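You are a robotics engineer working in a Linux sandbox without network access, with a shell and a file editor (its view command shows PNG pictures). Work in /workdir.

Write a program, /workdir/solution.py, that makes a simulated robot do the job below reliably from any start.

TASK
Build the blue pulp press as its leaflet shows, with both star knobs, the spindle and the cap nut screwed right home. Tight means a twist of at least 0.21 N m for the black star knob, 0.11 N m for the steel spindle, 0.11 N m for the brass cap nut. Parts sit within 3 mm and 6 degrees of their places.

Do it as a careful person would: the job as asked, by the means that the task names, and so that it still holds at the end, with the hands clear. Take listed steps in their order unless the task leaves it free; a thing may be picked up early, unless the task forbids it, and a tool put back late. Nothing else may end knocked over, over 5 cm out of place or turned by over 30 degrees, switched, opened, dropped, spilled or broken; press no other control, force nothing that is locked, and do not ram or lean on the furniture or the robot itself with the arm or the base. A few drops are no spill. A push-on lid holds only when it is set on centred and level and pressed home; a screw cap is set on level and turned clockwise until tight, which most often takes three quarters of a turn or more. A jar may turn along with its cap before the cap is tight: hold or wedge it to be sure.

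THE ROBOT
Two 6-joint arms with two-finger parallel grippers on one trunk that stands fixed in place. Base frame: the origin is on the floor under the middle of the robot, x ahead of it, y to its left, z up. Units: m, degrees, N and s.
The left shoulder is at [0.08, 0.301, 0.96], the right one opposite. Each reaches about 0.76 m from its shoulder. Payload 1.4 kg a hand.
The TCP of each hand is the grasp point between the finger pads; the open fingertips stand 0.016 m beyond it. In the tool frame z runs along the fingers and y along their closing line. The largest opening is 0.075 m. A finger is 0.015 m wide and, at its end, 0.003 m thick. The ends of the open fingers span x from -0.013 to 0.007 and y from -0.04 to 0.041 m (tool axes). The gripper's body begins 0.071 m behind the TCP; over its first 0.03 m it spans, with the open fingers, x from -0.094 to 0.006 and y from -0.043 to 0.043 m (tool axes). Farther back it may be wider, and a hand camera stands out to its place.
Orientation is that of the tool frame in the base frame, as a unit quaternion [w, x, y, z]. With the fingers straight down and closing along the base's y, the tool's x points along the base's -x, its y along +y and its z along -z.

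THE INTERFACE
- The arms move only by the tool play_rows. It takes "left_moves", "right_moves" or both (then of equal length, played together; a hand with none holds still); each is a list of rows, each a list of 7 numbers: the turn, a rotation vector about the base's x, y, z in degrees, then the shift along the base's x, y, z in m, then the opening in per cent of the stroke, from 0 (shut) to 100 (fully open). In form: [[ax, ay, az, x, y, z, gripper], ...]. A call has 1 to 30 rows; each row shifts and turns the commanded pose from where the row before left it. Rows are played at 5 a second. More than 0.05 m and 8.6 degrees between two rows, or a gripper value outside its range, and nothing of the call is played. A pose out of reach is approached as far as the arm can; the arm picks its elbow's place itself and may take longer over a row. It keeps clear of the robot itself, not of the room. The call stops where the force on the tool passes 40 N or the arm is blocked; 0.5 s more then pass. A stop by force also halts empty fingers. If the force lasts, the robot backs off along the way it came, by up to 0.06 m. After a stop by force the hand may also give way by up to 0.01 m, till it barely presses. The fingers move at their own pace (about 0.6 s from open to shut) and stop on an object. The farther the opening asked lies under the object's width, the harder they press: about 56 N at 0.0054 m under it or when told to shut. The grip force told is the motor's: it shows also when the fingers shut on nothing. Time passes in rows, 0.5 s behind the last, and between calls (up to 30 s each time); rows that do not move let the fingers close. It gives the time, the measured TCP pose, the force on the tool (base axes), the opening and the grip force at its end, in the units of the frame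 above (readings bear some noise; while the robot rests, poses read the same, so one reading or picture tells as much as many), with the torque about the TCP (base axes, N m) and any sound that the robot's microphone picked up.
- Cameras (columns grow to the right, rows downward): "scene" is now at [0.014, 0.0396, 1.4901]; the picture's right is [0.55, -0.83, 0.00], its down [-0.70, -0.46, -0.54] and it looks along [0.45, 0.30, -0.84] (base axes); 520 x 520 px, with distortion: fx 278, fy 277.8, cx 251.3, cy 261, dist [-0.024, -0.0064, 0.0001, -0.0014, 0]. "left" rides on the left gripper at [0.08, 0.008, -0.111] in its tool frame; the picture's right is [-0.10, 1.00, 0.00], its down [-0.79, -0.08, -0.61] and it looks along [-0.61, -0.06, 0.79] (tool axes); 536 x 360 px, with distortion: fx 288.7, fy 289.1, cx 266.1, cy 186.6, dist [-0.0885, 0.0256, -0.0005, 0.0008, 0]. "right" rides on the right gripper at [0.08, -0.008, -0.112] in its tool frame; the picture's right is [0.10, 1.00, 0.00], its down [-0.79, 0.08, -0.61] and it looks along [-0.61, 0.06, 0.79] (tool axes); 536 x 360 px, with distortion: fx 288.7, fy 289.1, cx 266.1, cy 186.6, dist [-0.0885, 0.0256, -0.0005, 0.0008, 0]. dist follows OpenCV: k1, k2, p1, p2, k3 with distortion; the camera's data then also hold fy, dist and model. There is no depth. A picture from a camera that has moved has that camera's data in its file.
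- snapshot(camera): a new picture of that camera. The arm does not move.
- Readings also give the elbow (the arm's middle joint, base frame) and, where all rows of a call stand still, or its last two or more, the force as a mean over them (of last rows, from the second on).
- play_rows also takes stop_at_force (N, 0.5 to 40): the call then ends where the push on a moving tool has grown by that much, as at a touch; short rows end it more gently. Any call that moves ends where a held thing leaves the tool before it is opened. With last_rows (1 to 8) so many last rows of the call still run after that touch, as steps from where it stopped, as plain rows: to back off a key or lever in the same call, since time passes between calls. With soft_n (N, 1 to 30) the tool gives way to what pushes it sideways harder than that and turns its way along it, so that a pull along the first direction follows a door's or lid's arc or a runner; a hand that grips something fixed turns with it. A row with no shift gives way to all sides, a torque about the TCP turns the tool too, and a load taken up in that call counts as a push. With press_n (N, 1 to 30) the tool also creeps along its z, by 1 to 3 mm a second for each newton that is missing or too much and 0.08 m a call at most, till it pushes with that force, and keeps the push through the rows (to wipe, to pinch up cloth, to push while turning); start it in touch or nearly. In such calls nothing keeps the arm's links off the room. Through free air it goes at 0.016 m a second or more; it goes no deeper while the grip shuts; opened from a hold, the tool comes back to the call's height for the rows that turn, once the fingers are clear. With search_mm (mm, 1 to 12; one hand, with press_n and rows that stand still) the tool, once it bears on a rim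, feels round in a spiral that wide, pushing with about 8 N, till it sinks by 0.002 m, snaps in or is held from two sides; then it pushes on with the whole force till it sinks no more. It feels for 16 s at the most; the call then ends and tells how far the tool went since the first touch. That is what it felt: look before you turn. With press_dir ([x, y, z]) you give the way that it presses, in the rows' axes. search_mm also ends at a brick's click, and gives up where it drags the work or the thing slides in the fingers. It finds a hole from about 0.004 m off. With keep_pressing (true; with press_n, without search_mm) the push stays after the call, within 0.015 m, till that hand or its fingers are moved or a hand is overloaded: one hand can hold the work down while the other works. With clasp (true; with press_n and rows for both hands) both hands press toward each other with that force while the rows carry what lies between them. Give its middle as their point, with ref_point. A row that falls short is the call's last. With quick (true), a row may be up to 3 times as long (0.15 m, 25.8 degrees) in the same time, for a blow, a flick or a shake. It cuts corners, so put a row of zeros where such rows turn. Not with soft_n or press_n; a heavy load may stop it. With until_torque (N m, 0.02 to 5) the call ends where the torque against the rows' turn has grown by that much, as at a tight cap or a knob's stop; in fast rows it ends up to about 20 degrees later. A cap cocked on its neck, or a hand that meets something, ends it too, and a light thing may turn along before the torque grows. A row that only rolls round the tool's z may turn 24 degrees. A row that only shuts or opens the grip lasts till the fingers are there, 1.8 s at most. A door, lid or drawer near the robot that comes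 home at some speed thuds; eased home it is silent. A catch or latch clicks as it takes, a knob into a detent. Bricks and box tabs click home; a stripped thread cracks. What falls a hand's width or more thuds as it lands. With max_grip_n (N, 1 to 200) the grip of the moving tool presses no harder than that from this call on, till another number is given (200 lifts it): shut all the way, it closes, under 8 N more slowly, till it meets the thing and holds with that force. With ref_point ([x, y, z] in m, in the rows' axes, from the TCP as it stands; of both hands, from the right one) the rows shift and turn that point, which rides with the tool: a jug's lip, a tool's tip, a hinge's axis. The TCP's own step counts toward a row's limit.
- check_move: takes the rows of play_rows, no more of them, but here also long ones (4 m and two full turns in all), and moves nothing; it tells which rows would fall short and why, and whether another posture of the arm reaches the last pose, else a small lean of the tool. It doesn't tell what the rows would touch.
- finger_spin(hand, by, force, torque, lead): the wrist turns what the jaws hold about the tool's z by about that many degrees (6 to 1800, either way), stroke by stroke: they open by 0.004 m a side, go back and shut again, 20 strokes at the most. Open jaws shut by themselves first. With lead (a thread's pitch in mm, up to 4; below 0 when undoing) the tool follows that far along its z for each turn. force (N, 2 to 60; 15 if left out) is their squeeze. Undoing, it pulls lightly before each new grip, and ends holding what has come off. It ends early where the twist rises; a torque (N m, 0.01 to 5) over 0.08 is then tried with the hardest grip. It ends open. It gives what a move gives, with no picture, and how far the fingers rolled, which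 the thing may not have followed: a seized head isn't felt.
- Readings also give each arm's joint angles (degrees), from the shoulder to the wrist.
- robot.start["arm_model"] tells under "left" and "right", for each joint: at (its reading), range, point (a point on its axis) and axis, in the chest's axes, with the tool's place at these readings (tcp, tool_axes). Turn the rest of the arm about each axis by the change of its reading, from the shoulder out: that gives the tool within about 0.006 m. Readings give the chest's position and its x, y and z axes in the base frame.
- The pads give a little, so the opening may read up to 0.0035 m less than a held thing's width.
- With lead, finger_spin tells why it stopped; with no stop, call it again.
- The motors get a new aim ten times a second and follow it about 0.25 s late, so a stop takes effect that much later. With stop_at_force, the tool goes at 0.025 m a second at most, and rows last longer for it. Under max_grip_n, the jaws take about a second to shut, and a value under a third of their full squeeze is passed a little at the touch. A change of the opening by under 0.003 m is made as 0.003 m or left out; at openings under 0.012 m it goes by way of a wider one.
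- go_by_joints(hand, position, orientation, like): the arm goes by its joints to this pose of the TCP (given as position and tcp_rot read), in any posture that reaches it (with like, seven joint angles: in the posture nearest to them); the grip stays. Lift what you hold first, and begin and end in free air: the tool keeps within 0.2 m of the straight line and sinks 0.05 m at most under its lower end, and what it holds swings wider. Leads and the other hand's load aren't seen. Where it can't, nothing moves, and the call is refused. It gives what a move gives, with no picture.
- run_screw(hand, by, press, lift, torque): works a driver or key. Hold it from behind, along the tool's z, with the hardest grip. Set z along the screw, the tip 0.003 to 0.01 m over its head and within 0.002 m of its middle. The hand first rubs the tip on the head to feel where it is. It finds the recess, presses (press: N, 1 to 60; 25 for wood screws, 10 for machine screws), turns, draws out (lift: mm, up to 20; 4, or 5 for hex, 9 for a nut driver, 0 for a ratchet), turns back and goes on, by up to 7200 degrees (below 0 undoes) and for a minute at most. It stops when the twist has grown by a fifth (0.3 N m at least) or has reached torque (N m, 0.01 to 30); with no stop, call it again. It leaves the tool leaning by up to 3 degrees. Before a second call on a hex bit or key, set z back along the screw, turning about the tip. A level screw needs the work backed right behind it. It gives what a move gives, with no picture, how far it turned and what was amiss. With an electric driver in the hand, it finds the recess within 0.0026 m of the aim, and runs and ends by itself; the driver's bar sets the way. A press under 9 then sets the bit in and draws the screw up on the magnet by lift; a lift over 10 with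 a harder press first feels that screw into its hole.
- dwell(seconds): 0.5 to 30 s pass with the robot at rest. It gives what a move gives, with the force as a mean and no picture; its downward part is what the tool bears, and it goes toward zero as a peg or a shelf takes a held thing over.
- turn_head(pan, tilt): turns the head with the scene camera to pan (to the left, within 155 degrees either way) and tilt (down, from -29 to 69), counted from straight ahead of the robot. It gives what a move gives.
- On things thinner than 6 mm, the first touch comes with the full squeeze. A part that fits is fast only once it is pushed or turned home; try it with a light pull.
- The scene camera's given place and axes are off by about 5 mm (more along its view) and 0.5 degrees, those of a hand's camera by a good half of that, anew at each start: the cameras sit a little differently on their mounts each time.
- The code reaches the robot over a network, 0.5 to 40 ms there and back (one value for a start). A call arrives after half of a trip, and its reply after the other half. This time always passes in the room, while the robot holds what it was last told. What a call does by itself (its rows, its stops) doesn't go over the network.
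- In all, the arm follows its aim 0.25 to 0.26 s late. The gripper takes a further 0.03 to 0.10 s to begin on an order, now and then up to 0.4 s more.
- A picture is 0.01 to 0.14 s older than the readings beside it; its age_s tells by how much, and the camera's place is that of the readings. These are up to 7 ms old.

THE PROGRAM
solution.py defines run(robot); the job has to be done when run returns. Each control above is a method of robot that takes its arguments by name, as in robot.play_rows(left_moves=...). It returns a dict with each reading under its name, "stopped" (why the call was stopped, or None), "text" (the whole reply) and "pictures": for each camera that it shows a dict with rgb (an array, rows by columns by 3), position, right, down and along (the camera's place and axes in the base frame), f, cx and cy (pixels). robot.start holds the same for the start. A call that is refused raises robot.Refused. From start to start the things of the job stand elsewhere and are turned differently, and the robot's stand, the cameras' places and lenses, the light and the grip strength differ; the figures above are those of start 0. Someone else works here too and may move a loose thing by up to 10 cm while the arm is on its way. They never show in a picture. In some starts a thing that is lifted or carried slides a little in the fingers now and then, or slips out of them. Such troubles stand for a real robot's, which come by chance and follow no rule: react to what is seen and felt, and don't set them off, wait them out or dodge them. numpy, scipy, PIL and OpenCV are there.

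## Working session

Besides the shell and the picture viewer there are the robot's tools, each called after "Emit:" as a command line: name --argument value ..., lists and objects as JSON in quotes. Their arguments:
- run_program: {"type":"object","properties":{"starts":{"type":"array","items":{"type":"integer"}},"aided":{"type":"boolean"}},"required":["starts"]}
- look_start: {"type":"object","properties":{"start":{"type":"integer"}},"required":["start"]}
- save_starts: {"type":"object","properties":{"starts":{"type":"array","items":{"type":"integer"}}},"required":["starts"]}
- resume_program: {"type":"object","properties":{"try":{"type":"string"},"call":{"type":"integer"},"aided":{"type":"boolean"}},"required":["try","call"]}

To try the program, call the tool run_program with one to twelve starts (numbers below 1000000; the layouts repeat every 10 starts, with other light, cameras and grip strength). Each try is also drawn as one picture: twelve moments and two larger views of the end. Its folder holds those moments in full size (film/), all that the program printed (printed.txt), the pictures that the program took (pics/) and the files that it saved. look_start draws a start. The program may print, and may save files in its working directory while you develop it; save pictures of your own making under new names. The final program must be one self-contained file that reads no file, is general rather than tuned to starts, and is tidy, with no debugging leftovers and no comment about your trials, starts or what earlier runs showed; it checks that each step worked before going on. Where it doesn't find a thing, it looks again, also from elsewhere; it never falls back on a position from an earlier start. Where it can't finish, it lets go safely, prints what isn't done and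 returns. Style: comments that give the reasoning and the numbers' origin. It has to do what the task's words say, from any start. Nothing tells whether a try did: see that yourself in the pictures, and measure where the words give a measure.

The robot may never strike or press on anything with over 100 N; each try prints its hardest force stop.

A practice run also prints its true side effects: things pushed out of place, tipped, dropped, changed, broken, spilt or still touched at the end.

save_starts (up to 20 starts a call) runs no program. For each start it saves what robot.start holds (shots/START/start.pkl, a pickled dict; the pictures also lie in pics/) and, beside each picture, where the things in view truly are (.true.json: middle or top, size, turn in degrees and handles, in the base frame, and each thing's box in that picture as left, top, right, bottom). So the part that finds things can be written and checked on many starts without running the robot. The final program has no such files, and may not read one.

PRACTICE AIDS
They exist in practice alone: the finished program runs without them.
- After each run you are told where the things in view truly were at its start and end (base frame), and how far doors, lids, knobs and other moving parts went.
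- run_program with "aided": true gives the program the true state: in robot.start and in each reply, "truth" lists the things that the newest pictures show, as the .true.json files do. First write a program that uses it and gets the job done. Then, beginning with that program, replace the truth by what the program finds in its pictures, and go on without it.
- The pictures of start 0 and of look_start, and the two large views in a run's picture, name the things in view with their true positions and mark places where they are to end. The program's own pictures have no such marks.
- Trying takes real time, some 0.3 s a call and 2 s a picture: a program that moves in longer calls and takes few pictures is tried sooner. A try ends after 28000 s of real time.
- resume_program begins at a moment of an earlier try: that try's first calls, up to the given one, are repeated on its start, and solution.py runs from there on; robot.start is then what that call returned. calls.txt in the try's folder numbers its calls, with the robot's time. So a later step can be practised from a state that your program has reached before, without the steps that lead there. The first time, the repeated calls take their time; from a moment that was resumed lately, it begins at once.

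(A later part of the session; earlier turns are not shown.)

```bash
cd /workdir && cat src/50_arm.py src/60_room.py
```

```text
# ----------------------------------------------------------------------- moving an arm

class Mishap(Exception):
    """A step went wrong in a way that a fresh attempt may put right."""


class Halted(Mishap):
    """The robot has ended a move early."""


class Lost(Mishap):
    """A thing has to be looked for before the next attempt."""

    def __init__(self, thing, why):
        super().__init__(why)
        self.thing = thing


class Arm:
    """One arm, driven joint by joint.

    The robot follows rows of tool poses, but its errors belong to the joints: each reads a
    fixed angle wrong (`offset`) and trails its aim by its friction, and the whole arm sits a
    little askew on the trunk (`stand`). So all motion is planned in true joint angles, and
    the aim leads each moving joint by the lag that it will have.
    """

    PLAY = np.array([0.18, 0.06, 0, 0.03, 0.09, 0.07])      # a link trails its motor by this
    SCATTER = np.array([0.04, 0.1, 0.1, 0.35, 0.25, 0.2])   # of a joint's smallest moves

    def __init__(self, robot, name):
        self.robot, self.name, self.side = robot, name, SIDES[name]
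        self.offset, self.held, self.gripped = np.zeros(6), None, 0
        self.stand = self.usual_stand = np.eye(4)
        self.learnt = np.zeros((2, 6))      # lag beyond the usual, going down and going up
        self.way, self.reading, self.trail = np.ones(6), 0, 0
        self.read(robot.start)
        self.aim, self.asked = self.reading, WIDEST
        self.mount = inverse(self.hand.T) @ camera_pose(robot.start["pictures"][name])

    def read(self, reply):
        w, x, y, z = reply[self.name + "_tcp_rot"]
        T = pose(Rotation.from_quat([x, y, z, w]).as_matrix(), reply[self.name + "_position"])
        before, self.reading = self.reading, joints_for(self.side, T)
        self.trail = np.clip(self.trail + self.reading - before, -self.PLAY, self.PLAY)
        self.posture = reply[self.name + "_joint angles"]
        self.opening = max(reply[self.name + "_grip_width"], 0)
        self.twist = reply[self.name + "_moment"][2]    # against a clockwise turn, from above
        self.renew()

    def renew(self):
        """A new frame for the hand, so that earlier pictures keep theirs."""
        self.q = self.reading + self.offset - self.trail
        self.hand = Frame(self.pose(self.q))
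        if self.held:
            self.held.parent = self.hand

    def believe(self):
        """Keeps, for the moves near here, what a picture has shown of the hand's pose."""
        self.stand = self.hand.T @ inverse(tool_pose(self.side, self.q))

    def pose(self, q):
        return self.stand @ tool_pose(self.side, q)

    def joints(self, T):
        return joints_for(self.side, inverse(self.stand) @ T)

    def balls(self, q, *riders):
        centres, radii = arm_balls(self.side, q, *riders)
        return carried(self.stand, centres), radii

    def leeway(self, q):
        return leeway(q - self.offset)

    def lead(self, q, way, push=np.zeros(6)):
        """Degrees by which the aim must lead joints that move `way` (1, -1, or 0 to rest in
        the middle of their friction). The shoulder's friction grows with the reach. `push`
        is a twist and a force to bear on the work, besides the weight of what is held."""
        T = self.pose(q)
        reach = norm((T[:3, 3] - shoulder(self.side))[:2])
        friction = np.array([0.45, 0.3 + 2.4 * reach, 1.0, 0.8, 0.85, 0.8])
        if self.held:
            weight = np.array([0, 0, PARTS[self.held.name].weight])
            lever = carried(T @ self.held.local, self.held.shape.centre) - T[:3, 3]
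            push = push + np.r_[np.cross(lever, weight), weight]
        effort = jacobian(self.side, q).T @ np.r_[push[:3], np.degrees(push[3:])] / STIFFNESS
        learnt = self.learnt.mean(0) + way * (self.learnt[1] - self.learnt[0]) / 2
        return way * (friction + self.PLAY) + learnt + effort

    def play(self, aims, rest=0, **options):
        """Sends aims (joint angles as read) as rows, split to stay within a row's limits."""
        grip, rows = 100 * self.asked / WIDEST, []
        aims = attainable(np.reshape(aims, (-1, 6)))
        poses = tool_pose(self.side, np.array([self.aim, *aims]))
        for step in gap(poses[:-1], poses[1:]) if len(aims) else ():
            n = 1 + int(max(norm(step[:3]) / 8.55, norm(step[3:]) / 0.049))
            rows += [[*(step / n), grip]] * n
        rows += [[0] * 6 + [grip]] * rest
        calls = -(-len(rows) // 30)
        for i in range(calls):
            part = rows[i * len(rows) // calls:(i + 1) * len(rows) // calls]
            try:
                reply = self.robot.play_rows(**{self.name + "_moves": part}, **options)
            except self.robot.Refused as refusal:
                self.rebase()
                raise Halted(f"the {self.name} arm refused a move: {refusal}")
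            self.read(reply)
            if reply["stopped"] or any(words in reply["text"] for words in ("out of reach", "leant on")):
                self.rebase()
                raise Halted(f"the {self.name} arm {reply['stopped'] or 'was hindered'}")
        if len(aims):
            self.aim = aims[-1]

    def rebase(self):
        """Rows count from the robot's own aim, which isn't known after a call that ended early,
        and drifts by some mm over many calls. A move by the joints, to where the arm is
        anyway, sets it anew."""
        self.aim = attainable(self.reading + self.lead(self.q, np.zeros(6)))
        T = tool_pose(self.side, self.aim)
        x, y, z, w = Rotation.from_matrix(T[:3, :3]).as_quat()
        try:
            self.read(self.robot.go_by_joints(hand=self.name, position=T[:3, 3].tolist(),
                                              orientation=[w, x, y, z], like=list(self.posture)))
        except self.robot.Refused:
            self.aim = self.reading

    def aims_along(self, path, push=np.zeros(6)):
        """The aims for a path of true angles. Friction holds a joint best that has under 0.1
        degrees to go in all, if its aim leaves it in peace."""
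        aims, reached, way = [], self.q, np.zeros(6)
        for q in path:
            moves = np.abs(q - reached) > np.where((q - reached) * way > 0, 0, 0.1)
            way = np.where(moves, np.sign(q - reached), way)
            reached = np.where(moves, q, reached)
            aims.append(np.where(way, reached - self.offset, self.reading)
                        + self.lead(q, way, push))
        self.way = way
        return aims

    def paced(self, corners, pace):
        """Rows through the corners that start and end gently. At a pace of 1 the fastest
        row takes the hand 35 mm or turns a joint 7 degrees."""
        Q = np.array([self.q, *corners])
        steps = np.diff(Q, axis=0)
        travel = [norm(jacobian(self.side, q + d / 2)[3:] @ d) for q, d in zip(Q, steps)]
        cost = np.maximum(np.array(travel) / 0.035, np.abs(steps).max(1) / 7) / pace + 1e-6
        run = np.r_[0, np.cumsum(cost)]
        rows = np.arange(4 + int(run[-1])) + 0.5
        done = np.cumsum(np.minimum(np.minimum(rows / 3, rows[::-1] / 4), 1))
        return np.stack([np.interp(run[-1] * done / done[-1], run, q) for q in Q.T], 1)

    def move(self, corners, pace=1.0, free=True, rest=3, push=np.zeros(6)):
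        """Moves through joint angles. In free air, what is left over teaches the lags."""
        path = self.paced(corners, pace)
        lately = path[-1] - (path[-5] if len(path) > 4 else self.q)
        self.play(self.aims_along(path, push), rest)
        if free:
            self.learn(path[-1], lately * self.way > 0.4, 0.5)

    def relax(self):
        """Puts the aims in the middle of the joints' friction, where nothing creeps."""
        self.play([self.reading + self.lead(self.q, np.zeros(6))])

    def learn(self, goal, joints, gain):
        miss = np.clip(goal - self.q, -1, 1) * joints
        self.learnt[(self.way > 0).astype(int), np.arange(6)] += gain * miss
        self.learnt = self.learnt.clip(-1.5, 1.5)

    def trim(self, goal, slack, point=np.zeros(3), tries=12):
        """Nudges the tool's `point` to within `slack` (a twist) of its place at the pose
        `goal`. A joint sticks and then jumps, so only those move whose gain outweighs their
        scatter (which grows by a fifth of the step), and from rest they are first aimed a
        little short. Returns what is left, in units of the slack."""
        subsets = np.array(list(itertools.product((False, True), repeat=6)))
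        way, short = np.zeros(6), np.zeros(6)
        for tried in range(tries + 1):
            here = self.hand.T @ shift(*point)
            miss = gap(here, goal @ shift(*point)) / slack
            if np.abs(miss).max() < 1 or tried == tries:
                break
            J = jacobian(self.side, self.q, here[:3, 3]) / slack[:, None]
            lever, Js = norm(J.T), J * subsets[:, None]
            Jt = np.swapaxes(Js, 1, 2)
            moves = np.linalg.solve(Jt @ Js + np.diag((0.2 * lever) ** 2), Jt @ miss[:, None])[..., 0]
            cost = (norm(moves @ J.T - miss) ** 2
                    + norm(lever * np.hypot(subsets * self.SCATTER, 0.2 * moves)) ** 2)
            step = moves[1 + cost[1:].argmin()]
            going_on, way = np.sign(step) == way, np.sign(step)
            rested = self.reading + self.lead(self.q, 0.75 * way) + 0.7 * step
            creep = self.aim + way * np.maximum(0.8 * np.abs(step), 0.06 + short)
            before = self.q
            self.play([np.where(going_on & (way != 0), creep, rested)], 2)
            short = np.where((self.q - before) * way < 0.05, 0.08, 0)
        self.relax()
        return np.abs(miss).max()

    def sunk(self, q, depth, point):
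        """The angles q with the shoulder moved so far that the tool's `point` is lower."""
        rate = jacobian(self.side, q, carried(self.pose(q), point))[5, 1]
        return q - [0, depth / rate, 0, 0, 0, 0]

    def sink(self, depth, point):
        """The last millimetres down are left to the shoulder, while friction holds the other
        joints: that way nothing jumps aside."""
        self.move([self.sunk(self.q, depth, point)], 0.05, free=False)

    def line(self, goal):
        """Joint angles along a straight line from here to a tool pose."""
        twist = gap(self.hand.T, goal)
        n = 2 + int(max(norm(twist[3:]) / 0.01, norm(twist[:3]) / 4))
        return self.joints(nudged(self.hand.T, np.outer(np.linspace(0, 1, n)[1:], twist)))

    def rise(self, height, pace=0.3):
        """Straight up, as far as the joints allow."""
        path = self.line(shift(z=height) @ self.hand.T)
        path = path[np.cumprod(self.leeway(path) > -2) > 0]
        if len(path):
            self.move(path, pace, free=False)

    def grip(self, opening, force=200):
        self.asked = min(opening, WIDEST)
        self.play([], 1, max_grip_n=force)

    def riders(self, opening=None):
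        """Balls for the fingers and for what they hold, in the tool's frame."""
        balls = finger_balls(self.opening if opening is None else opening)
        if self.held:
            skin = carried(self.held.local, self.held.shape.skin)
            balls = np.r_[balls, np.c_[skin, np.zeros(len(skin))]]
        return balls


def camera_pose(picture):
    axes = np.array([picture["right"], picture["down"], picture["along"]]).T
    return squared(pose(axes, picture["position"]))


# ------------------------------------------------------------ finding a way through the room

ROOMY = 0.025       # clearance on the way: at speed the hand strays by a good centimetre
PARKED = np.array([0, -35, 100, 80, 90, 0.0])   # folded over the shoulder, out of all views


class Room:
    """What stands where, and how the arms get about between it."""

    def __init__(self, robot):
        self.robot = robot
        self.arms = [Arm(robot, name) for name in SIDES]
        self.head = Frame(camera_pose(robot.start["pictures"]["scene"]))
        self.things, self.clutter, self.fences = [], None, []
        self.table = 0.74           # a usual table; the first pictures measure it
        self.floor = ROD_TOP * MM   # till it is surveyed, things this high may stand anywhere
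        self.dice = np.random.default_rng(0)

    def note(self, *what):
        pass

    def other(self, arm):
        return self.arms[arm is self.arms[0]]

    def look(self, arm=None):
        """A picture from an arm's hand, or else from the head."""
        name = arm.name if arm else "scene"
        picture = self.robot.snapshot(camera=name)["pictures"][name]
        return View(picture, Frame(arm.mount, arm.hand) if arm else self.head,
                    *self.in_the_way(arm))

    def in_the_way(self, looking):
        hands, balls = [TRUNK], [np.zeros((0, 4))]
        for arm in self.arms:
            hands.append(Thing("hand", hand_shape(arm.opening), np.eye(4), arm.hand))
            if arm is not looking:
                centres, radii = arm.balls(arm.q)
                balls.append(np.c_[centres, radii + 3 * MM])
        return hands, np.concatenate(balls)

    def clearance(self, arm, Q, riders, ignore=(), alone=False):
        """The room round the arm at each of the joint angles Q, up to ROOMY."""
        centres, radii = arm.balls(Q, riders)
        P, r = centres.reshape(-1, 3), np.tile(radii, len(Q))
        room = np.minimum(P[:, 2] - self.table - self.floor - r, ROOMY)
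        for thing in self.things + [TRUNK]:
            if thing is not arm.held and thing not in ignore:
                T, shape = thing.T, thing.shape
                near = norm(P - carried(T, shape.centre)) < shape.radius + r + room
                if near.any():
                    room[near] = np.minimum(
                        room[near], shape.distance(carried(inverse(T), P[near])) - r[near])
        for outward, bottles, wall in self.fences:
            out = P @ outward + r
            over = P[:, 2] - r - self.table - 0.1
            room = np.minimum(room, np.minimum(wall - out, np.maximum(bottles - out, over)))
        if self.clutter:
            low = P[:, 2] - r < self.clutter.maxes[2] + ROOMY
            room[low] = np.minimum(room[low], self.clutter.query(
                P[low], distance_upper_bound=0.08)[0] - r[low] - 5 * MM)
        if not alone:
            # 20 mm more for the other arm, or the robot would take avoiding action itself.
            other = self.other(arm)
            C, R = other.balls(other.q, finger_balls(other.opening)[::3])
            near = (np.abs(P - P.clip(C.min(0), C.max(0))).max(1) < r + 0.09)
            room[near] = np.minimum(room[near], (cdist(P[near], C) - R).min(1) - r[near] - 0.02)
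        return room.reshape(len(Q), len(radii)).min(1)

    def route(self, arm, goal, roomy):
        """Corners of a clear path to the joint angles `goal`, or None. Detours are drawn at
        random, upwards and towards the shoulder only: no picture vouches for the far side."""
        riders, ends = arm.riders(), np.array([arm.q, goal])
        tips = arm.pose(ends)[:, :3, 3]
        tight = self.clearance(arm, ends, riders)

        def clear(Q):
            # Near an end in a tight spot, the room has only to grow with the distance.
            away = cdist(arm.pose(Q)[:, :3, 3], tips)
            need = np.minimum((tight - 3 * MM + 12 * roomy * np.maximum(away - 0.03, 0)).min(1), roomy - MM)
            return self.clearance(arm, Q, riders) >= need

        def passable(a, b):
            n = 3 + int(np.abs(b - a) @ [0.5, 0.5, 0.4, 0.25, 0.2, 0.15] / 0.7)
            Q = np.linspace(a, b, n)
            return clear(Q[2::5]).all() and clear(Q).all()

        def shortest(Q):
            Q = np.r_[ends, Q]
            length, checked = cdist(*[Q * [1, 1, 0.8, 0.5, 0.4, 0.3]] * 2) + 3, set()
            while (before := dijkstra(length, indices=0, return_predecessors=True)[1])[1] >= 0:
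                nodes = [1]
                while nodes[0] != 0:
                    nodes.insert(0, before[nodes[0]])
                for a, b in zip(nodes, nodes[1:]):
                    if (a, b) not in checked and not passable(Q[a], Q[b]):
                        length[a, b] = length[b, a] = np.inf
                        break
                    checked.add((a, b))
                else:
                    return list(Q[nodes[1:]])
            return None

        if tight[1] < -2 * MM:
            return None
        if passable(*ends):
            return [goal]
        n = 400
        T = arm.pose(ends[0] + self.dice.uniform(-0.6, 1.6, (n, 1)).clip(0, 1) * (ends[1] - ends[0]))
        swing = turn("z", bearing(T[:, :3, 3] - shoulder(arm.side)))[:, :3, :3]
        step = self.dice.uniform([-1, -0.4, -0.1], [0.1, 0.4, 1], (n, 3))
        step *= self.dice.uniform(0.03, 0.3, (n, 1))
        T[:, :3, 3] += (swing @ step[..., None])[..., 0]
        over_ends = shift(z=np.array([0.03, 0.06, 0.1, 0.14, 0.18]))[:, None] @ arm.pose(ends)
        Q = arm.joints(np.r_[over_ends.reshape(-1, 4, 4), T])
        Q = Q[arm.leeway(Q) > 4]
        Q = Q[clear(Q)]
        folded = [PARKED + [q[0], 0, 0, 0, 0, 0] for q in ends]
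        return shortest(Q[:24]) or shortest(np.r_[Q[:60], folded])

    def travel(self, arm, goal, insist=True):
        """Goes to the joint angles `goal`, the slower the less room there is. Tells whether
        there was a way."""
        arm.stand = arm.usual_stand
        arm.renew()
        corners = arm.leeway(goal) > 0 and self.route(arm, goal, ROOMY)
        if not corners and insist and self.park(self.other(arm)):
            corners = self.route(arm, goal, ROOMY)
        if not corners and (insist or goal is PARKED):
            corners = arm.leeway(goal) > -2 and self.route(arm, goal, ROOMY / 2)
        if not corners and insist:
            raise Mishap(f"no clear way for the {arm.name} arm")
        if corners and arm.asked and not arm.held:
            arm.rebase()
        for corner in corners or ():
            Q = np.linspace(arm.q, corner, 13)[1:]
            pace = np.clip(self.clearance(arm, Q, arm.riders()) / ROOMY, 0.3, 0.7 if arm.held else 1)
            last = corner is corners[-1] and goal is not PARKED
            arm.move(Q, pace, free=last, rest=3 * last)
        return bool(corners)

    def park(self, arm):
        """Folds an arm away; tells whether it moved."""
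        return np.abs(arm.q - PARKED).max() > 5 and self.travel(arm, PARKED, insist=False)

    def draw_back(self, rise=0.04):
        """Lifts any hand that is close to something."""
        for arm in self.arms:
            if self.clearance(arm, arm.q[None], arm.riders())[0] < ROOMY - MM:
                arm.rise(rise)

    def vantages(self, arm, target, near, far, n=12000):
        """Random clear joint angles from which the hand's camera faces a point, with the
        cameras' poses. The point lies above the fingertips in the picture, or between them."""
        draw = lambda low, high: self.dice.uniform(low, high, n)
        heading = bearing(target - shoulder(arm.side)) + draw(-80, 80)
        T = (turn("z", heading) @ turn("y", -draw(-20, 65)) @ turn("x", draw(-15, 15)) @ DOWN)
        up = draw(-0.1, 0.45)
        ray = unit(np.c_[draw(-1, 1) * np.where(up > 0.25, 0.35, 0.08), -up, np.ones(n)])
        T[:, :3, 3] = target - (T @ arm.mount @ shift(*(ray.T * draw(near, far))))[:, :3, 3]
        Q = arm.joints(T)
        Q = Q[(arm.leeway(Q) > 6) & (Q[:, 1] > PARKED[1] - 10)][:1000]
        Q = Q[self.clearance(arm, Q, arm.riders()) >= ROOMY - MM][:400]
        return Q, arm.pose(Q) @ arm.mount

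    def share_in_view(self, arm, cameras, P):
        """For each pose of a hand's camera, the share of the points that it would show past
        its own fingers. The picture spans 40 degrees to each side and 30 upwards."""
        C = carried(inverse(cameras), P).reshape(-1, 3)
        shown = (np.abs(C[:, :2]) < C[:, 2:] * [0.85, 0.58]).all(1)
        shown[shown] = ~hand_shape(arm.opening).hides(carried(arm.mount, C[shown]), arm.mount[:3, 3])
        return shown.reshape(len(cameras), len(P)).mean(1)
```

```bash
cd /workdir && cat src/70_survey.py
```

```text
# ------------------------------------------------------ getting to know robot and table

def persistent(look):
    """A look that is cut short is tried twice more; its vantage is drawn anew each time."""
    @functools.wraps(look)
    def again(self, *args, **options):
        for _ in range(2):
            try:
                return look(self, *args, **options)
            except Halted as mishap:
                print(f"{mishap}; looking from elsewhere".capitalize())
                self.draw_back()
        return look(self, *args, **options)
    return again


class Survey(Room):
    """Finds the base, measures the robot's own errors against it, then finds the parts."""

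    def find_base(self):
        pan, tilt = self.robot.start["head pan, tilt"]
        for more in (0, 25, -25):
            if more:
                self.robot.turn_head(pan=pan + more, tilt=tilt)
            view = self.look()
            chart = Chart([view], shift(0.48, 0, self.table), (0.8, 1.4))
            for T in chart.candidates("base", np.eye(4), range(-180, 180, 5), 3):
                base = Thing("base", SHAPES["base"], T)
                found = fit([view], [base], [base], {base: spread((0, 0, 3), (5, 5, 10))},
                            (4, 3, 3, 2, 2))[0]
                if found[base] > 0.5 and chart.colour_share(base, []) > 0.6:
                    self.base, self.things, self.table = base, [base], T[2, 3]
                    self.guess = base.T
                    self.fence_in(carried(base.T, [[-0.35, 0, 0], [0.35, 0, 0]]))
                    return view
        raise Mishap("the base is nowhere to be seen")

    def fence_in(self, P):
        """Only the room between the parts and the arms is known to be free. To the sides of
        it there may be bottles (0.1 m high), and farther out a wall."""
        self.fences = []
        for outward in np.outer((-1, 1), self.base.T[:3, 0]):
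            parts = (P @ outward).max()
            parked = [arm.balls(PARKED, finger_balls(WIDEST)) for arm in self.arms]
            arms = max((centres @ outward + radii).max() for centres, radii in parked)
            self.fences.append((outward, parts + 0.07, max(parts + 0.11, arms + 0.04)))

    def fit_mount(self, arm, views):
        """The camera's true place on the hand, from where its pictures show the fingers."""
        camera, copies = Frame(arm.mount), [copy.copy(view) for view in views]
        for view in copies:
            view.camera, view.hands, view.balls = camera, [], view.balls[:0]
        fingers = Thing("fingers", finger_outlines(arm.side, arm.opening), np.eye(4))
        fit(copies, [fingers], [], {camera: spread(0.3, 4)}, (16, 16, 12, 12, 8, 8, 5, 5, 3, 2, 2))
        arm.mount = camera.T
        for view in views:
            seen_from = view.camera.T
            view.camera.local = arm.mount
            view.camera.parent.T = seen_from @ inverse(arm.mount)

    @persistent
    def sight_base(self, arm, visited):
        """Takes a picture of the whole base from a posture unlike those visited, and finds
        from it where the hand truly is. The readings may be 6 degrees off at first."""
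        centre = carried(self.base.T, [0, -0.02, 0.04])
        Q, cameras = self.vantages(arm, centre, 0.22, 0.55)
        if len(Q) == 0:
            raise Mishap(f"the {arm.name} hand gets no view of the base")
        distance = norm(cameras[:, :3, 3] - centre)
        merit = self.share_in_view(arm, cameras, carried(self.base.T, self.base.shape.skin[::9]))
        merit = merit ** 3 / distance ** 2
        if visited:
            merit *= cdist(Q * [2, 1, 1, 1, 1, 0.5], np.array(visited) * [2, 1, 1, 1, 1, 0.5]).min(1)
        self.travel(arm, Q[merit.argmax()])
        view, hand = self.look(arm), arm.hand
        right, down, along = view.camera.T[:3, :3].T
        eye, aim = view.eye - hand.T[:3, 3], centre - hand.T[:3, 3]
        for step, n in ((0.5, 12), (0.3, 3)):
            hunt([view], [self.base], self.things, hand, twist_grid(
                (turning(right, step, eye), n), (turning(down, step, eye), n),
                (turning(unit(aim - eye), 3 * step, eye), 2)))
        found, _, doubt = fit([view], [self.base], self.things, {hand: spread(2, 12)})
        return view, found[self.base], doubt[hand]

    def solve_offsets(self, sightings):
        """The arms' errors and the base's pose that explain all sightings of the base best.
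        The sizes expected of them were measured against the level table; flexing leaves
        about 0.6 mm and 0.15 degrees that none of them explains."""
        taken = [(self.arms.index(arm), angles, inverse(self.base.T) @ view.camera.parent.T,
                  np.linalg.inv(np.linalg.cholesky(doubt + spread(0.15, 0.6) ** 2)))
                 for arm, angles, view, doubt in sightings]

        def errors(x):
            offsets = x[:12].reshape(2, 6) * [1.3, 0.8, 0.8, 1.8, 1.8, 1.8]
            askew = x[12:24].reshape(2, 6) @ spread((0.4, 0.4, 0), (6, 6, 2)) - [0, 1.1, 0, 0, 0, 0]
            seats = [shift(*shoulder(arm.side)) for arm in self.arms]
            stands = [nudged(T, twist) @ inverse(T) for T, twist in zip(seats, askew)]
            return offsets, stands, nudged(self.guess, spread((0, 0, 1), (10, 10, 8))[:, 2:] @ x[24:])

        def misfit(x):
            offsets, stands, base = errors(x)
            return np.concatenate([x] + [
                weight @ gap(base @ seen, stands[i] @ tool_pose(self.arms[i].side, angles + offsets[i]))
                for i, angles, seen, weight in taken])

        x = least_squares(misfit, np.zeros(28), loss="soft_l1", f_scale=2).x
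        offsets, stands, self.base.T = errors(x)
        self.table = self.base.T[2, 3]
        for (_, _, view, _), (_, _, seen, _) in zip(sightings, taken):
            view.camera.parent.T = self.base.T @ seen
        for arm, offset, stand in zip(self.arms, offsets, stands):
            arm.offset, arm.stand, arm.usual_stand = offset, stand, stand
            arm.renew()
        return misfit(x)

    def calibrate(self):
        """Six good sightings for each arm; returns their pictures."""
        sightings = []
        for arm in self.arms:
            visited, views = [], []
            while len(views) < 6:
                if len(visited) == 12:
                    raise Mishap(f"the {arm.name} hand gets no clear picture of the base")
                view, found, doubt = self.sight_base(arm, visited)
                visited.append(arm.q)
                if found > 0.5:
                    views.append(view)
                    sightings.append((arm, arm.q - arm.offset, view, doubt))
                    self.fit_mount(arm, views)
                    self.solve_offsets(sightings)
            self.park(arm)
        return [view for _, _, view, _ in sightings]

    @persistent
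    def glance(self, point, span=0.12, earlier=(), floor=ROD_TOP * MM):
        """A picture of the table for `span` round a point, from as near and as steeply above
        as the nearer arm gets, and from elsewhere than the `earlier` pictures. While parts
        are still unaccounted for, the arm stays `floor` over the table."""
        arm = min(self.arms, key=lambda a: norm(shoulder(a.side) - point))
        self.park(self.other(arm))
        arm.asked, self.floor = WIDEST, min(self.floor, floor)
        Q, cameras = self.vantages(arm, point, 0.09 + 1.3 * span, 0.5, 30000)
        if len(Q) == 0:
            raise Mishap(f"the {arm.name} hand gets no view of the table")
        x, y = grid(*[np.linspace(-span, span, 7)] * 2)
        P, eyes = point + np.c_[x, y, 0 * x + 0.01], cameras[:, :3, 3]
        merit = self.share_in_view(arm, cameras, P) ** 2 * (eyes - point)[:, 2] / norm(eyes - point) ** 3
        for view in earlier:
            merit *= np.minimum(norm(unit(eyes - point) - unit(view.eye - point)), 0.6)
        best = np.argsort(-merit)[:30]
        merit = [merit[k] * in_sight(P, eyes[k], self.things, np.zeros((0, 4))).mean() ** 2 for k in best]
        self.travel(arm, Q[best[np.argmax(merit)]])
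        return self.place_view(self.look(arm))

    def find_leaflet(self, views):
        """The board that carries the leaflet leans behind the press. Its drawings would pass
        for parts, and the hands must stay off it."""
        board = Thing("leaflet", SHAPES["leaflet"], self.base.T @ shift(y=0.2))
        known, back = [self.base, board], self.base.T[:3, 1]
        hunt(views, [board], known, board, twist_grid((sliding(back, 3), 30), (turning(UP, 0.7), 25)))
        hunt(views, [board], known, board,
             twist_grid((sliding(board.T[:3, 0], 2), 100), (sliding(back, 2), 2)))
        if fit(views, [board], known, {board: spread((0, 0, 1), (5, 5, 0))}, (4, 3, 2))[0][board] > 0.5:
            self.things.append(board)

    def likeness(self, thing, views):
        """Lays a thing on the pictures that show it best; tells how well it fits them."""
        known = [t for t in self.things if t is not thing] + [thing]
        best = sorted(views, key=lambda v: -v.edges(thing, known)[3].sum())[:5]
        found, in_view, _ = fit(best, [thing], known, {thing: spread((0, 0, 8), (4, 4, 0))},
                                (4, 3, 2, 2))
        return found[thing] * (in_view[thing] > 15)

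    def named(self, name):
        return [t for t in self.things if t.name == name]

    def vacant(self, thing):
        """Whether a thing could lie there: in front of the leaflet, and not inside another."""
        behind = any(carried(inverse(t.T), thing.T[:3, 3])[1] > 0.02 for t in self.named("leaflet"))
        return not behind and not any(overlap(thing, other) for other in self.things)

    def spot(self, name, chart, tumbles=()):
        """The part that a chart shows, or None. Even a faint part shows over 0.43 of its
        edges, and chance matches stay below that, unless it may also have tumbled."""
        if name == "spindle":
            return self.spot_spindle(chart)
        matches = [(0.425, None)]
        for tilt in (0, *tumbles):
            yaws = range(0, 360, 6) if tilt % 180 else YAWS.get(name, [0])
            guesses = [Thing(name, SHAPES[name], T) for T in chart.candidates(name, resting(name, tilt), yaws, 12)]
            for thing in list(filter(self.vacant, guesses))[:4]:
                merit = self.likeness(thing, chart.views) - 0.04 * (tilt > 0)
                merit *= min(chart.colour_share(thing, self.things) / 0.5, 1)
                matches += [(merit, thing)] * self.vacant(thing)
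        self.note("spot", name, [(round(lean(t.T)), m) for m, t in matches[1:]])
        return max(matches, key=lambda match: match[0])[1]

    def match_spindle(self, views, point, reach, expected=None):
        """The spindle's best pose within `reach` mm of a point on the table, and its merit.
        It may lie on the table or on the holder's plate, or stand in the holder's socket.
        One picture may mistake its ends by a merit of 1 or 2, so an `expected` axis gets 3."""
        others, holders = [t for t in self.things if t.name != "spindle"], self.named("holder")
        cues = [steel_cues(view, others, point) for view in views]

        def best(poses, moves):
            merits = sum(spindle_merits(v, c, others, poses, moves) for v, c in zip(views, cues))
            if expected is not None:
                merits -= 3 * (poses[:, None, :3, 2] @ expected < 0.95)
            i, j = np.unravel_index(merits.argmax(), merits.shape)
            return merits[i, j], Thing("spindle", SHAPES["spindle"], shift(*moves[j]) @ poses[i])

        def lying(point, reach, step, yaws):
            x, y = grid(*[np.arange(-reach, reach + step / 2, step) * MM] * 2)
            moves = np.c_[x, y, 0 * x]
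            for holder in holders:
                under = carried(inverse(holder.T), point + moves + 3 * MM * UP)
                moves[holder.shape.distance(under) < 0, 2] = 7.5 * MM
            return best(shift(*point) @ turn("z", yaws) @ LYING, moves)

        rough = lying(point, reach, 2 + reach // 20, np.arange(0, 360, 9))[1].T @ inverse(LYING)
        matches = [lying(np.r_[rough[:2, 3], point[2]], 3, 0.75, bearing(rough[:3, 0]) + np.arange(-8, 9, 2))]
        for socket in (holder.T @ at(y=52, z=10) for holder in holders):
            if norm(socket[:3, 3] - point) < 0.04:
                matches.append(best(socket[None], np.zeros((1, 3))))
        return max(matches, key=lambda match: match[0])

    def spot_spindle(self, chart):
        """From afar it is no more than a glint. So the glints are ranked by the pictures at
        hand, and then looked at closely from three sides."""
        points = [(T @ inverse(LYING))[:3, 3]
                  for T in chart.candidates("spindle", LYING, range(0, 180, 6), 10)
                  if self.vacant(Thing("spindle", SHAPES["spindle"], T))]
        guesses, seen, best = [], [], (10, None)
        for point in points + [carried(t.T, [0, 0.052, 0]) for t in self.named("holder")]:
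            ring = point + Tube.ring(0.04, 0.015)[0][::10]
            views = sorted(chart.views, key=lambda v: v.shows(ring, self.things).mean() ** 2
                           * (point - v.eye)[2] / norm(v.eye - point) ** 3)
            guesses.append(self.match_spindle(views[:2], point, 24))
        self.note("glints", [round(m, 1) for m, _ in guesses])
        for _, guess in sorted(guesses, key=lambda guess: -guess[0]):
            point = spot_under(guess, self.table)
            if best[0] < 16 and len(seen) < 5 and all(norm(point - p) > 0.02 for p in seen):
                seen.append(point)
                views = [self.glance(point, 0.07, floor=0.075)]
                merit, thing = self.match_spindle(views, point, 24)
                if merit > 2.5:
                    for _ in range(2):
                        views.append(self.glance(spot_under(thing, self.table), 0.07, views, 0.075))
                    merit, thing = self.match_spindle(views, point, 24)
                self.note("spindle", views, [thing], merit)
                if merit > best[0] and not any(overlap(thing, t) for t in self.things if t.name != "holder"):
                    best = merit, thing
        return best[1]

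    def chart(self, views, origin, size, boldly=False):
        """What is known is left out of the pictures. But the spindle may lie on the holder,
        and a part that is still missing may stand in front of the leaflet's drawings."""
        kept = ("holder", "leaflet") if boldly else ("holder",)
        return Chart(views, origin, size, [t for t in self.things if t.name not in kept])

    def find_clutter(self, views):
        """Other things on the table: where all pictures see a colour that no known part has."""
        chart = Chart(views, self.base.T, (1.3, 0.5), self.things)
        solid, points = True, [np.array([[0, 0, 0.0]])]
        for z in range(8, 140, 16):
            solid = solid & (chart.layer(z, "vivid").real > 0.8)
            i, j = np.nonzero(cv2.erode(np.uint8(solid), np.ones((3, 3)))[::2, ::2])
            points += [chart.place(2 * i, 2 * j, (z + more) * MM)[:, :3, 3] for more in (0, 16)]
        self.clutter = cKDTree(np.concatenate(points))

    def place_view(self, view):
        """Corrects a hand's picture by the things that are known."""
        known = [t for t in self.things if t.name not in ("leaflet", "spindle")]
        if known:
            hand, (right, down, _) = view.camera.parent, view.camera.T[:3, :3].T
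            hunt([view], known, self.things, hand, twist_grid((sliding(right, 1.2), 5), (sliding(down, 1.2), 5)))
            fit([view], known, self.things, {hand: spread(0.4, 3)}, (6, 4, 3, 2))
        return view

    def overview(self, earlier=()):
        """Pictures of the table on both sides of the press, and behind it if it's not the
        first time."""
        places = [(x, y) for x in (-0.25, 0.27) for y in (-0.1, 0.1)]
        if earlier:
            places = (places + [(-0.06, 0.1), (0.06, 0.1)]) + self.dice.uniform(-0.04, 0.04, (6, 2))
        return [self.glance(carried(self.base.T, [x, y, 0]), earlier=earlier[-6:]) for x, y in places]

    @contextlib.contextmanager
    def wary_of(self, thing):
        """While a thing may be anywhere on the table, the arms stay above its height."""
        floor, self.floor = self.floor, min(2 * thing.shape.radius, ROD_TOP * MM) - ROOMY / 2
        try:
            yield
        finally:
            self.floor = floor

    def find_again(self, thing):
        """Finds a thing that has been moved or dropped; what rides on it goes along."""
        group = [t for t in self.things if thing in t.chain()]
        last = spot_under(thing, self.table)
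        self.things = [t for t in self.things if t not in group]
        try:
            with self.wary_of(thing):
                found = self.search(thing.name, last)
        finally:
            self.things += group
        thing.parent, thing.local = None, found.T
        self.extent = np.r_[self.extent, [thing.T[:3, 3]]]
        self.fence_in(self.extent)

    def search(self, name, point):
        """Looks round a point from two or three sides, then all over the table."""
        views = [self.glance(point)]
        for wide in (False, False, True, True):
            views += self.overview(views) if wide else [self.glance(point, earlier=views)]
            region = (self.base.T, TABLE) if wide else (shift(*point), (0.34, 0.34))
            for boldly in (False, True):
                found = self.spot(name, self.chart(views, *region, boldly), TUMBLES.get(name, ()))
                self.note("again", views[-1:], [found or self.base], bool(found))
                if found:
                    return found
        raise Mishap(f"the {name} is nowhere to be seen")

    def survey(self):
        for arm in self.arms:
            self.park(arm)
        views = [self.find_base()] + self.calibrate()
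        fit(views[:1], [self.base], self.things, {self.head: spread(0.5, 5)})
        views += self.overview()
        self.find_leaflet(views)
        for attempt in range(6):
            # Each round leaves out what the ones before have found: the faintest parts come last.
            for names in (("yoke", "holder", "ram", "wheel", "knob", "nut", "dish", "basket", "disc"),
                          ("cup", "pillar")):
                chart = self.chart(views, self.base.T, TABLE, boldly=attempt % 2)
                for name in names:
                    for _ in range(self.lacking(name)):
                        self.things += filter(None, [self.spot(name, chart)])
            if not any(self.lacking(name) for name in PARTS if name != "spindle"):
                break
            if attempt % 2:
                views += self.overview(views)
        self.find_clutter(views)
        for attempt in range(3):
            if self.lacking("spindle"):
                views += self.overview(views) if attempt else []
                self.things += filter(None, [self.spot("spindle", self.chart(views, self.base.T, TABLE))])
        self.stake_out()
        return views

    def lacking(self, name):
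        return (len(PARTS[name].seats) if name in PARTS else 1) - len(self.named(name))

    def stake_out(self):
        """Between the parts' places there is sure to be table to put things down on."""
        self.extent = np.array([t.T[:3, 3] for t in self.things if t.name != "leaflet"])
        x, y = grid(*[np.arange(-0.5, 0.5, 0.01)] * 2)
        P, sides = carried(self.base.T, np.c_[x, y, 0 * x]), ConvexHull(self.extent[:, :2]).equations
        self.bench = P[(P[:, :2] @ sides[:, :2].T + sides[:, 2]).max(1) < 0]
        self.fence_in(self.extent)
        # The table's height is known better than any thing's place, hence the 4 mm.
        self.floor = -4 * MM


UP = np.array([0, 0, 1.0])
LYING = at(z=14.5) @ turn("y", 90) @ at(z=-44)      # the spindle, balanced on its collar
YAWS = dict(knob=range(0, 72, 12), dish=range(0, 360, 10), yoke=range(0, 180, 5),
            holder=range(0, 360, 5), base=range(0, 360, 5))
# The tilts at which a part may come to rest after a fall, from its outline; first on its side.
TUMBLES = dict(cup=(84.5, 180), basket=(90,), ram=(110.5,), pillar=(90,), knob=(90, 180, 43), nut=(90,))
TABLE = (0.9, 0.48)     # the region round the press that is searched for parts


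def resting(name, tilt):
    """The pose of a part that is tipped over so far, with its middle over the origin."""
    T, shape = turn("x", -tilt), SHAPES[name]
    middle = carried(T, shape.centre * UP)
    return shift(*-middle[:2], -carried(T, shape.skin)[:, 2].min()) @ T


def spot_under(thing, table):
    return np.r_[carried(thing.T, thing.shape.centre)[:2], table]


def overlap(a, b):
    inside = b.shape.distance(carried(inverse(b.T) @ a.T, a.shape.skin)) < -1 * MM
    apart = norm(carried(a.T, a.shape.centre) - carried(b.T, b.shape.centre))
    return inside.mean() > 0.1 or (apart < 15 * MM and "holder" not in (a.name, b.name))
```

```bash
cd /workdir && cat src/75_planning.py
```

```text
# -------------------------------------------------------------------- choosing the grasps
# The press stands too far off for fingers that point straight down. So the hand is tilted
# about its closing line: the pads stay upright, and a part stays as level as it was taken.

PINCH = np.array([0, 0, 8 * MM])    # where the pads hold a part, in the tool's frame
TIP = shift(z=0.016)                # the fingers' ends
SHAFT = 9.8 * MM                    # of the spindle, between its collar and its tip
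SPINS = np.arange(0.0, 360, 7.5)


class Grasp(NamedTuple):
    unspun: np.ndarray      # the tool's pose in the part's frame
    width: float
    worth: float = 1        # less for those that are only a makeshift

    def tool(self, spin):
        return turn("z", spin) @ self.unspun

    def gape(self, spare):
        return min(self.width + (spare / 2 if self.width == SHAFT else spare), WIDEST)


@functools.cache
def grasps(name):
    """All ways to hold a part, and a table over them and the spins about the part's axis
    of how good they are: 0 where the hand would meet the part short of its pads."""
    part, pinch = PARTS[name], shift(*-PINCH)
    tilted = turn("y", -np.arange(-180, 180, 5)) @ DOWN
    found = [Grasp(at(z=part.pinch) @ T @ pinch, part.width * MM) for T in tilted]
    if name in TUMBLES:
        # Once it has fallen over, the table may leave room for the very fingertips only.
        found += [Grasp(at(z=part.pinch - 5) @ T @ at(z=-12), part.width * MM, 0.4) for T in tilted]
    if name == "spindle":
        # Where it lies across the reach, the fingertips take its collar by the two faces.
        found += [Grasp(at(16, z=44) @ turn("y", -90) @ turn("z", roll) @ pinch, 15.5 * MM, 0.9)
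                  for roll in (90, -90)]
        # Its shaft may be within reach where the collar is not.
        found += [Grasp(at(z=66.5) @ turn("y", -tilt) @ DOWN @ at(z=-11), SHAFT, 0.5)
                  for tilt in range(-70, -15, 5)]
    good = np.zeros((len(found), len(SPINS)))
    for row, grasp in zip(good, found):
        balls = np.r_[finger_balls(grasp.width + 4 * MM), body_balls(1)[3]]
        P = carried(grasp.tool(SPINS), balls[:, :3]).reshape(-1, 3)
        row[:] = grasp.worth * (SHAPES[name].distance(P).reshape(len(SPINS), -1) > balls[:, 3]).all(1)
    return found, good


class Carry(NamedTuple):
    """One pick and place: the spins are about the part's axis, at its start and its goal."""
    arm: Arm
    grasp: Grasp
    spin: float
    spin_there: float
    origin: np.ndarray      # where the part is taken from
    stop: np.ndarray        # a resting place on the way, or None for the part's seat


class Planner(Survey):

    setbacks = 0        # with each one the choice gets more random, so as not to repeat it

    def ease(self, arm, tools, opening, rise, thing):
        """How comfortably an arm reaches tool poses, and those up to `rise` above them: 0 where
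        it can't, and 1 with 15 degrees to each joint's limit and 8 mm round the hand. The elbow
        gets more: near full stretch it opens by a degree for each mm that the goal is off."""
        Q = arm.joints(np.array([tools, raised(tools, rise / 2), raised(tools, rise), shift(z=rise) @ tools]))
        bend = Q[..., 2] - arm.offset[2] - CROOK
        ease = np.minimum((arm.leeway(Q) - 2) / 13, (bend - 12) / 24).min(0).clip(0, 1)
        for q in Q:
            if ease.any():
                room = self.clearance(arm, q[ease > 0], finger_balls(opening), [thing], alone=True)
                ease[ease > 0] = np.minimum(ease[ease > 0], np.clip((room - MM) / (7 * MM), 0, 1))
        return ease

    def holds(self, thing, T, rise=0.05, spare=0.018):
        """The ease of a part's grasps at the pose T: a table over arms, grasps and spins."""
        found, good = grasps(thing.name)
        tools = T @ np.array([grasp.tool(SPINS) for grasp in found])
        # A tilt of 25 degrees reaches well and leaves the camera a good view. Pads that lean
        # by over 30 degrees can't get round a lying part, but for a shaft that has room under it.
        good = good * (1 - (155 - lean(tools)) ** 2 / 8000) * (lean(tools) > 105)
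        good *= np.abs(tools[..., 2, 1]) < [[0.8 * (lean(T) > 45) if g.width == SHAFT else 0.5] for g in found]
        table = np.zeros((len(self.arms),) + good.shape)
        for ease, arm in zip(table, self.arms):
            for gape in {grasp.gape(spare) for grasp in found}:
                chosen = (good > 0) & np.array([[grasp.gape(spare) == gape] for grasp in found])
                ease[chosen] = good[chosen] * self.ease(arm, tools[chosen], gape, rise, thing)
        return table * self.dice.uniform(1 - min(0.25 * self.setbacks, 0.8), 1, table.shape[:2] + (1,))

    def resting_places(self, thing):
        """Poses in which a part could be put down for a new grasp: among the places where
        the parts first lay, the free one that is handiest for each arm, and for both."""
        P = self.bench
        room = np.min([apart(t, P + 5 * MM * UP) for t in self.things if t is not thing], 0)
        room -= thing.shape.radius
        away = np.array([norm((P - shoulder(arm.side))[:, :2]) for arm in self.arms])
        rests, places = [LYING if thing.name == "spindle" else np.eye(4)], []
        if lean(thing.T) > 30 and thing.name in TUMBLES:
            rests.append(resting(thing.name, TUMBLES[thing.name][0]))
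        rests = [turn("z", yaw) @ rest for rest in rests
                 for yaw in range(0, 360, 30 if lean(rest) or PARTS[thing.name].turns else 360)]
        for distance in (*away, away.max(0)):
            merit = np.minimum(room, 0.07) - 0.5 * np.abs(distance - 0.35) - 9 * (room < 0.012)
            if merit.max() > -1:
                places += list(shift(*P[merit.argmax()]) @ rests)
        return places

    def plan(self, thing, seat, begun=None, early=False):
        """The next carry towards a part's seat, or None if no hand gets at the part. It ends
        on the table if it's too `early` for the part, or if it was `begun` and went wrong."""
        part, found = PARTS[thing.name], grasps(thing.name)[0]
        period = len(SPINS) // part.turns if part.turns else 1

        def kept(table):
            # A part keeps its grasp through a carry, but for the spins that look alike.
            return neighbourly(table).reshape(-1, len(SPINS) // period, period)

        def link(a, b):
            return np.sqrt(a.max(1) * b.max(1))

        start = kept(self.holds(thing, thing.T, *headroom(thing, thing.parent)))
        goal, stop = kept(self.holds(thing, seat.T, *headroom(thing, True))), None
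        direct = -1 if begun or early else link(start, goal).max()
        if begun:
            held = np.zeros((len(self.arms), len(found), len(SPINS)))
            held[self.arms.index(begun.arm), [g is begun.grasp for g in found], SPINS == begun.spin] = 1
            start = kept(held)
        if direct < 0.45 and start.any():
            places = self.resting_places(thing) + ([begun.origin] if begun else [])
            tables = [kept(self.holds(thing, T)) for T in places]
            onward = [link(a, goal).max() for a in tables]
            onward = [max(onward[i], *[0.6 * min(link(a, b).max(), more) for b, more in zip(tables, onward)])
                      for i, a in enumerate(tables)]
            merit = [0.6 * np.sqrt(link(start, a).max() * more) for a, more in zip(tables, onward)]
            self.note("staging", direct, max(merit, default=0), max(onward, default=0))
            if max(merit, default=0) > direct:
                goal, stop = tables[np.argmax(merit)], places[np.argmax(merit)]
        merit = link(start, goal)
        if not merit.any() or (stop is None and direct < 0):
            return None
        row, column = np.unravel_index(merit.argmax(), merit.shape)
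        spins = [SPINS[table[row, :, column].argmax() * period + column] for table in (start, goal)]
        self.note("plan", thing.name, merit.max(), row // len(found), row % len(found) * 5 - 180, *spins, stop is None)
        return Carry(self.arms[row // len(found)], found[row % len(found)], *spins,
                     begun.origin if begun else thing.T, stop)

    def plan_rake(self, thing):
        """For a part that lies too far off to be pinched: an arm, and its poses (from the
        part's origin) at the start and the end of a stroke that draws the part nearer with the
        shut fingertips. With the hand rolled on its side, its camera stays off the table."""
        centre, skin = spot_under(thing, self.table), carried(thing.T, thing.shape.skin)
        arm = min(self.arms, key=lambda a: norm(shoulder(a.side) - centre))
        heading, options = bearing(centre - shoulder(arm.side)), []
        near = [t for t in self.things if apart(t, centre + 5 * MM * UP) < thing.shape.radius + 0.09]
        tips, shanks = np.split(finger_balls(0), [30])
        P, r = tips[:, :3], tips[:, 3]

        def stages(X, more=0):
            """Poses over the start, and at the start, middle and end. The fingers are aimed
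            `up` mm over the table, which stops them if that is less than 0."""
            yaw, tilt, roll, along, across, up = X.T
            T = (shift(*centre) @ turn("z", heading + aside) @ at(along, across) @ turn("z", yaw - aside)
                 @ turn("y", -tilt) @ DOWN @ turn("z", roll) @ inverse(TIP))
            # The hand ends steeper than it began, so that the wrist stays where it is.
            twist = np.r_[-220 * np.cross(UP, pull), pull]
            T = np.array([nudged(T @ TIP, share * twist) for share in (0, 0, 0.5, 1)]) @ inverse(TIP)
            lowest = (carried(T, P)[..., 2] - r).min(-1)
            T[..., 2, 3] += self.table + np.maximum(up + more, 0) * MM - lowest
            T[0, :, 2, 3] += top(thing) - self.table + 0.012
            return T

        def merit(X):
            """The worst of a stroke's margins: 0 where it just works, and 1 with ease."""
            T = stages(X)
            Q, B = arm.joints(T), carried(T[1], P)
            spare = np.min([apart(t, B + rise * UP) - r for t in near for rise in (5 * MM, 11 * MM)], (0, 2))
            B = carried(stages(X, 3)[1], P)     # the hand may be this much too high
            # A finger that slopes over a rim meets it later, and draws it along all the same.
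            bite = np.max([r - apart(thing, B + ahead * MM * unit(pull)) for ahead in (8, 12, 16)], 0)
            touch = (B[np.arange(len(B)), bite.argmax(1)] - centre) / MM
            room = np.min([self.clearance(arm, q, shanks, [thing], True) for q in Q], 0)
            # The push goes through the part's middle, and so low that nothing topples.
            margins = np.minimum([
                (arm.leeway(Q).min(0) - 2) / 3, (room / MM - 7) / 6, (spare / MM - 1) / 2.5,
                (bite.max(1) / MM - 2) / 3, 1.5 - np.abs(np.cross(touch, unit(pull))[:, 2]) / 4,
                (15 - touch[:, 2]) / 5], 1)
            return margins.min(0) + 0.1 * margins.mean(0) - 0.1

        reach = thing.shape.radius / MM + 8
        for aside, side in itertools.product(range(-60, 61, 20), (-1, 1)):
            # The stroke is as long as it takes to make the part easy to pinch, if it gets so far.
            pulls = -np.outer(np.arange(0.02, 0.081, 0.01), turn("z", heading + aside)[:3, 0])
            free = [all(apart(t, skin + pull).min() > 0 for t in near if t is not thing) for pull in pulls]
            pulls = pulls[np.cumprod(free) > 0][1:]
            if len(pulls) == 0:
                continue
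            eased = np.minimum([self.holds(thing, shift(*0.85 * pull) @ thing.T).max() for pull in pulls], 0.3)
            pull = pulls[np.argmax(eased - 2 * norm(pulls))]
            low, high = np.array([[-50, 25, 57 * side - 58, -reach, -10, -3],
                                  [50, 80, 57 * side + 58, reach, 10, 9]])
            # Random strokes first; then the best are varied, by less and less.
            X = self.dice.uniform(low, high, (12000, 6))
            T = stages(X)[:2]
            ends = carried(T[1], TIP[:3, 3])
            X = X[(arm.leeway(arm.joints(T)).min(0) > 0) & (apart(thing, ends) > 2 * MM)
                  & (apart(thing, ends + 13 * MM * unit(pull)) < 2 * MM)][:600]
            for scatter in np.geomspace(0.07, 0.01, 12) if len(X) else ():
                best = X[np.argsort(-merit(X))[:25]]
                varied = self.dice.normal(self.dice.choice(best, 200), scatter * (high - low))
                X = np.r_[best, varied.clip(low, high)]
            if len(X) and (worst := merit(X[:1])[0]) > 0:
                self.note("rake", aside, worst, norm(pull), eased.max())
                stroke = at(z=2 * min(X[0, 5], 0)) @ stages(X[:1])[1::2, 0]
                options.append((min(worst, 0.6) + 2 * eased.max() - abs(aside) / 150, stroke))
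        if options:
            return arm, *(shift(*-thing.T[:3, 3]) @ max(options, key=lambda option: option[0])[1])
        return None

    def plan_strokes(self, thing, seat):
        """The arm, the grasp and the run of spins that turn a part best. A long stroke saves
        regrips, but its ends must not be awkward."""
        table = self.holds(thing, seat.T, PARTS[thing.name].thread * MM + 0.03, 0.012)
        worst, best = table, (0,)
        for n in range(1, 19):
            worst = np.minimum(worst, np.roll(table, n, -1))
            merit = np.minimum(worst, 0.7) * n / (n + 4) + 0.05 * worst
            if merit.max() > best[0]:
                best = (merit.max(), n, *np.unravel_index(merit.argmax(), merit.shape))
        if not best[0]:
            raise Mishap(f"no hand can turn the {thing.name}")
        _, n, side, row, first = best
        self.note("strokes", thing.name, best[0], side, row * 5 - 180, SPINS[first], n * 7.5)
        return self.arms[side], grasps(thing.name)[0][row], SPINS[first] - SPINS[:n + 1]


def headroom(thing, guided):
    """How far a part must be lifted to come free, and how much wider than it the fingers open."""
    return (PARTS[thing.name].entry * MM + 0.03, 0.008) if guided else (0.05, 0.018)


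def raised(tool, rise):
    """A tool pose moved up along the plane of its pads."""
    up = UP - tool[..., 2:3, 1] * tool[..., :3, 1]
    return pose(tool[..., :3, :3], tool[..., :3, 3] + rise * up / up[..., 2:])


def apart(thing, P):
    """The distances of points from a thing."""
    return thing.shape.distance(carried(inverse(thing.T), P.reshape(-1, 3))).reshape(P.shape[:-1])


def top(thing):
    return carried(thing.T, thing.shape.skin)[:, 2].max()


def neighbourly(ease):
    """Prefers the middle of a range of good spins."""
    return np.where(ease > 0, 0.6 * ease + 0.4 * np.mean(
        [np.roll(ease, k, -1) for k in range(-4, 5)], 0), 0)
```

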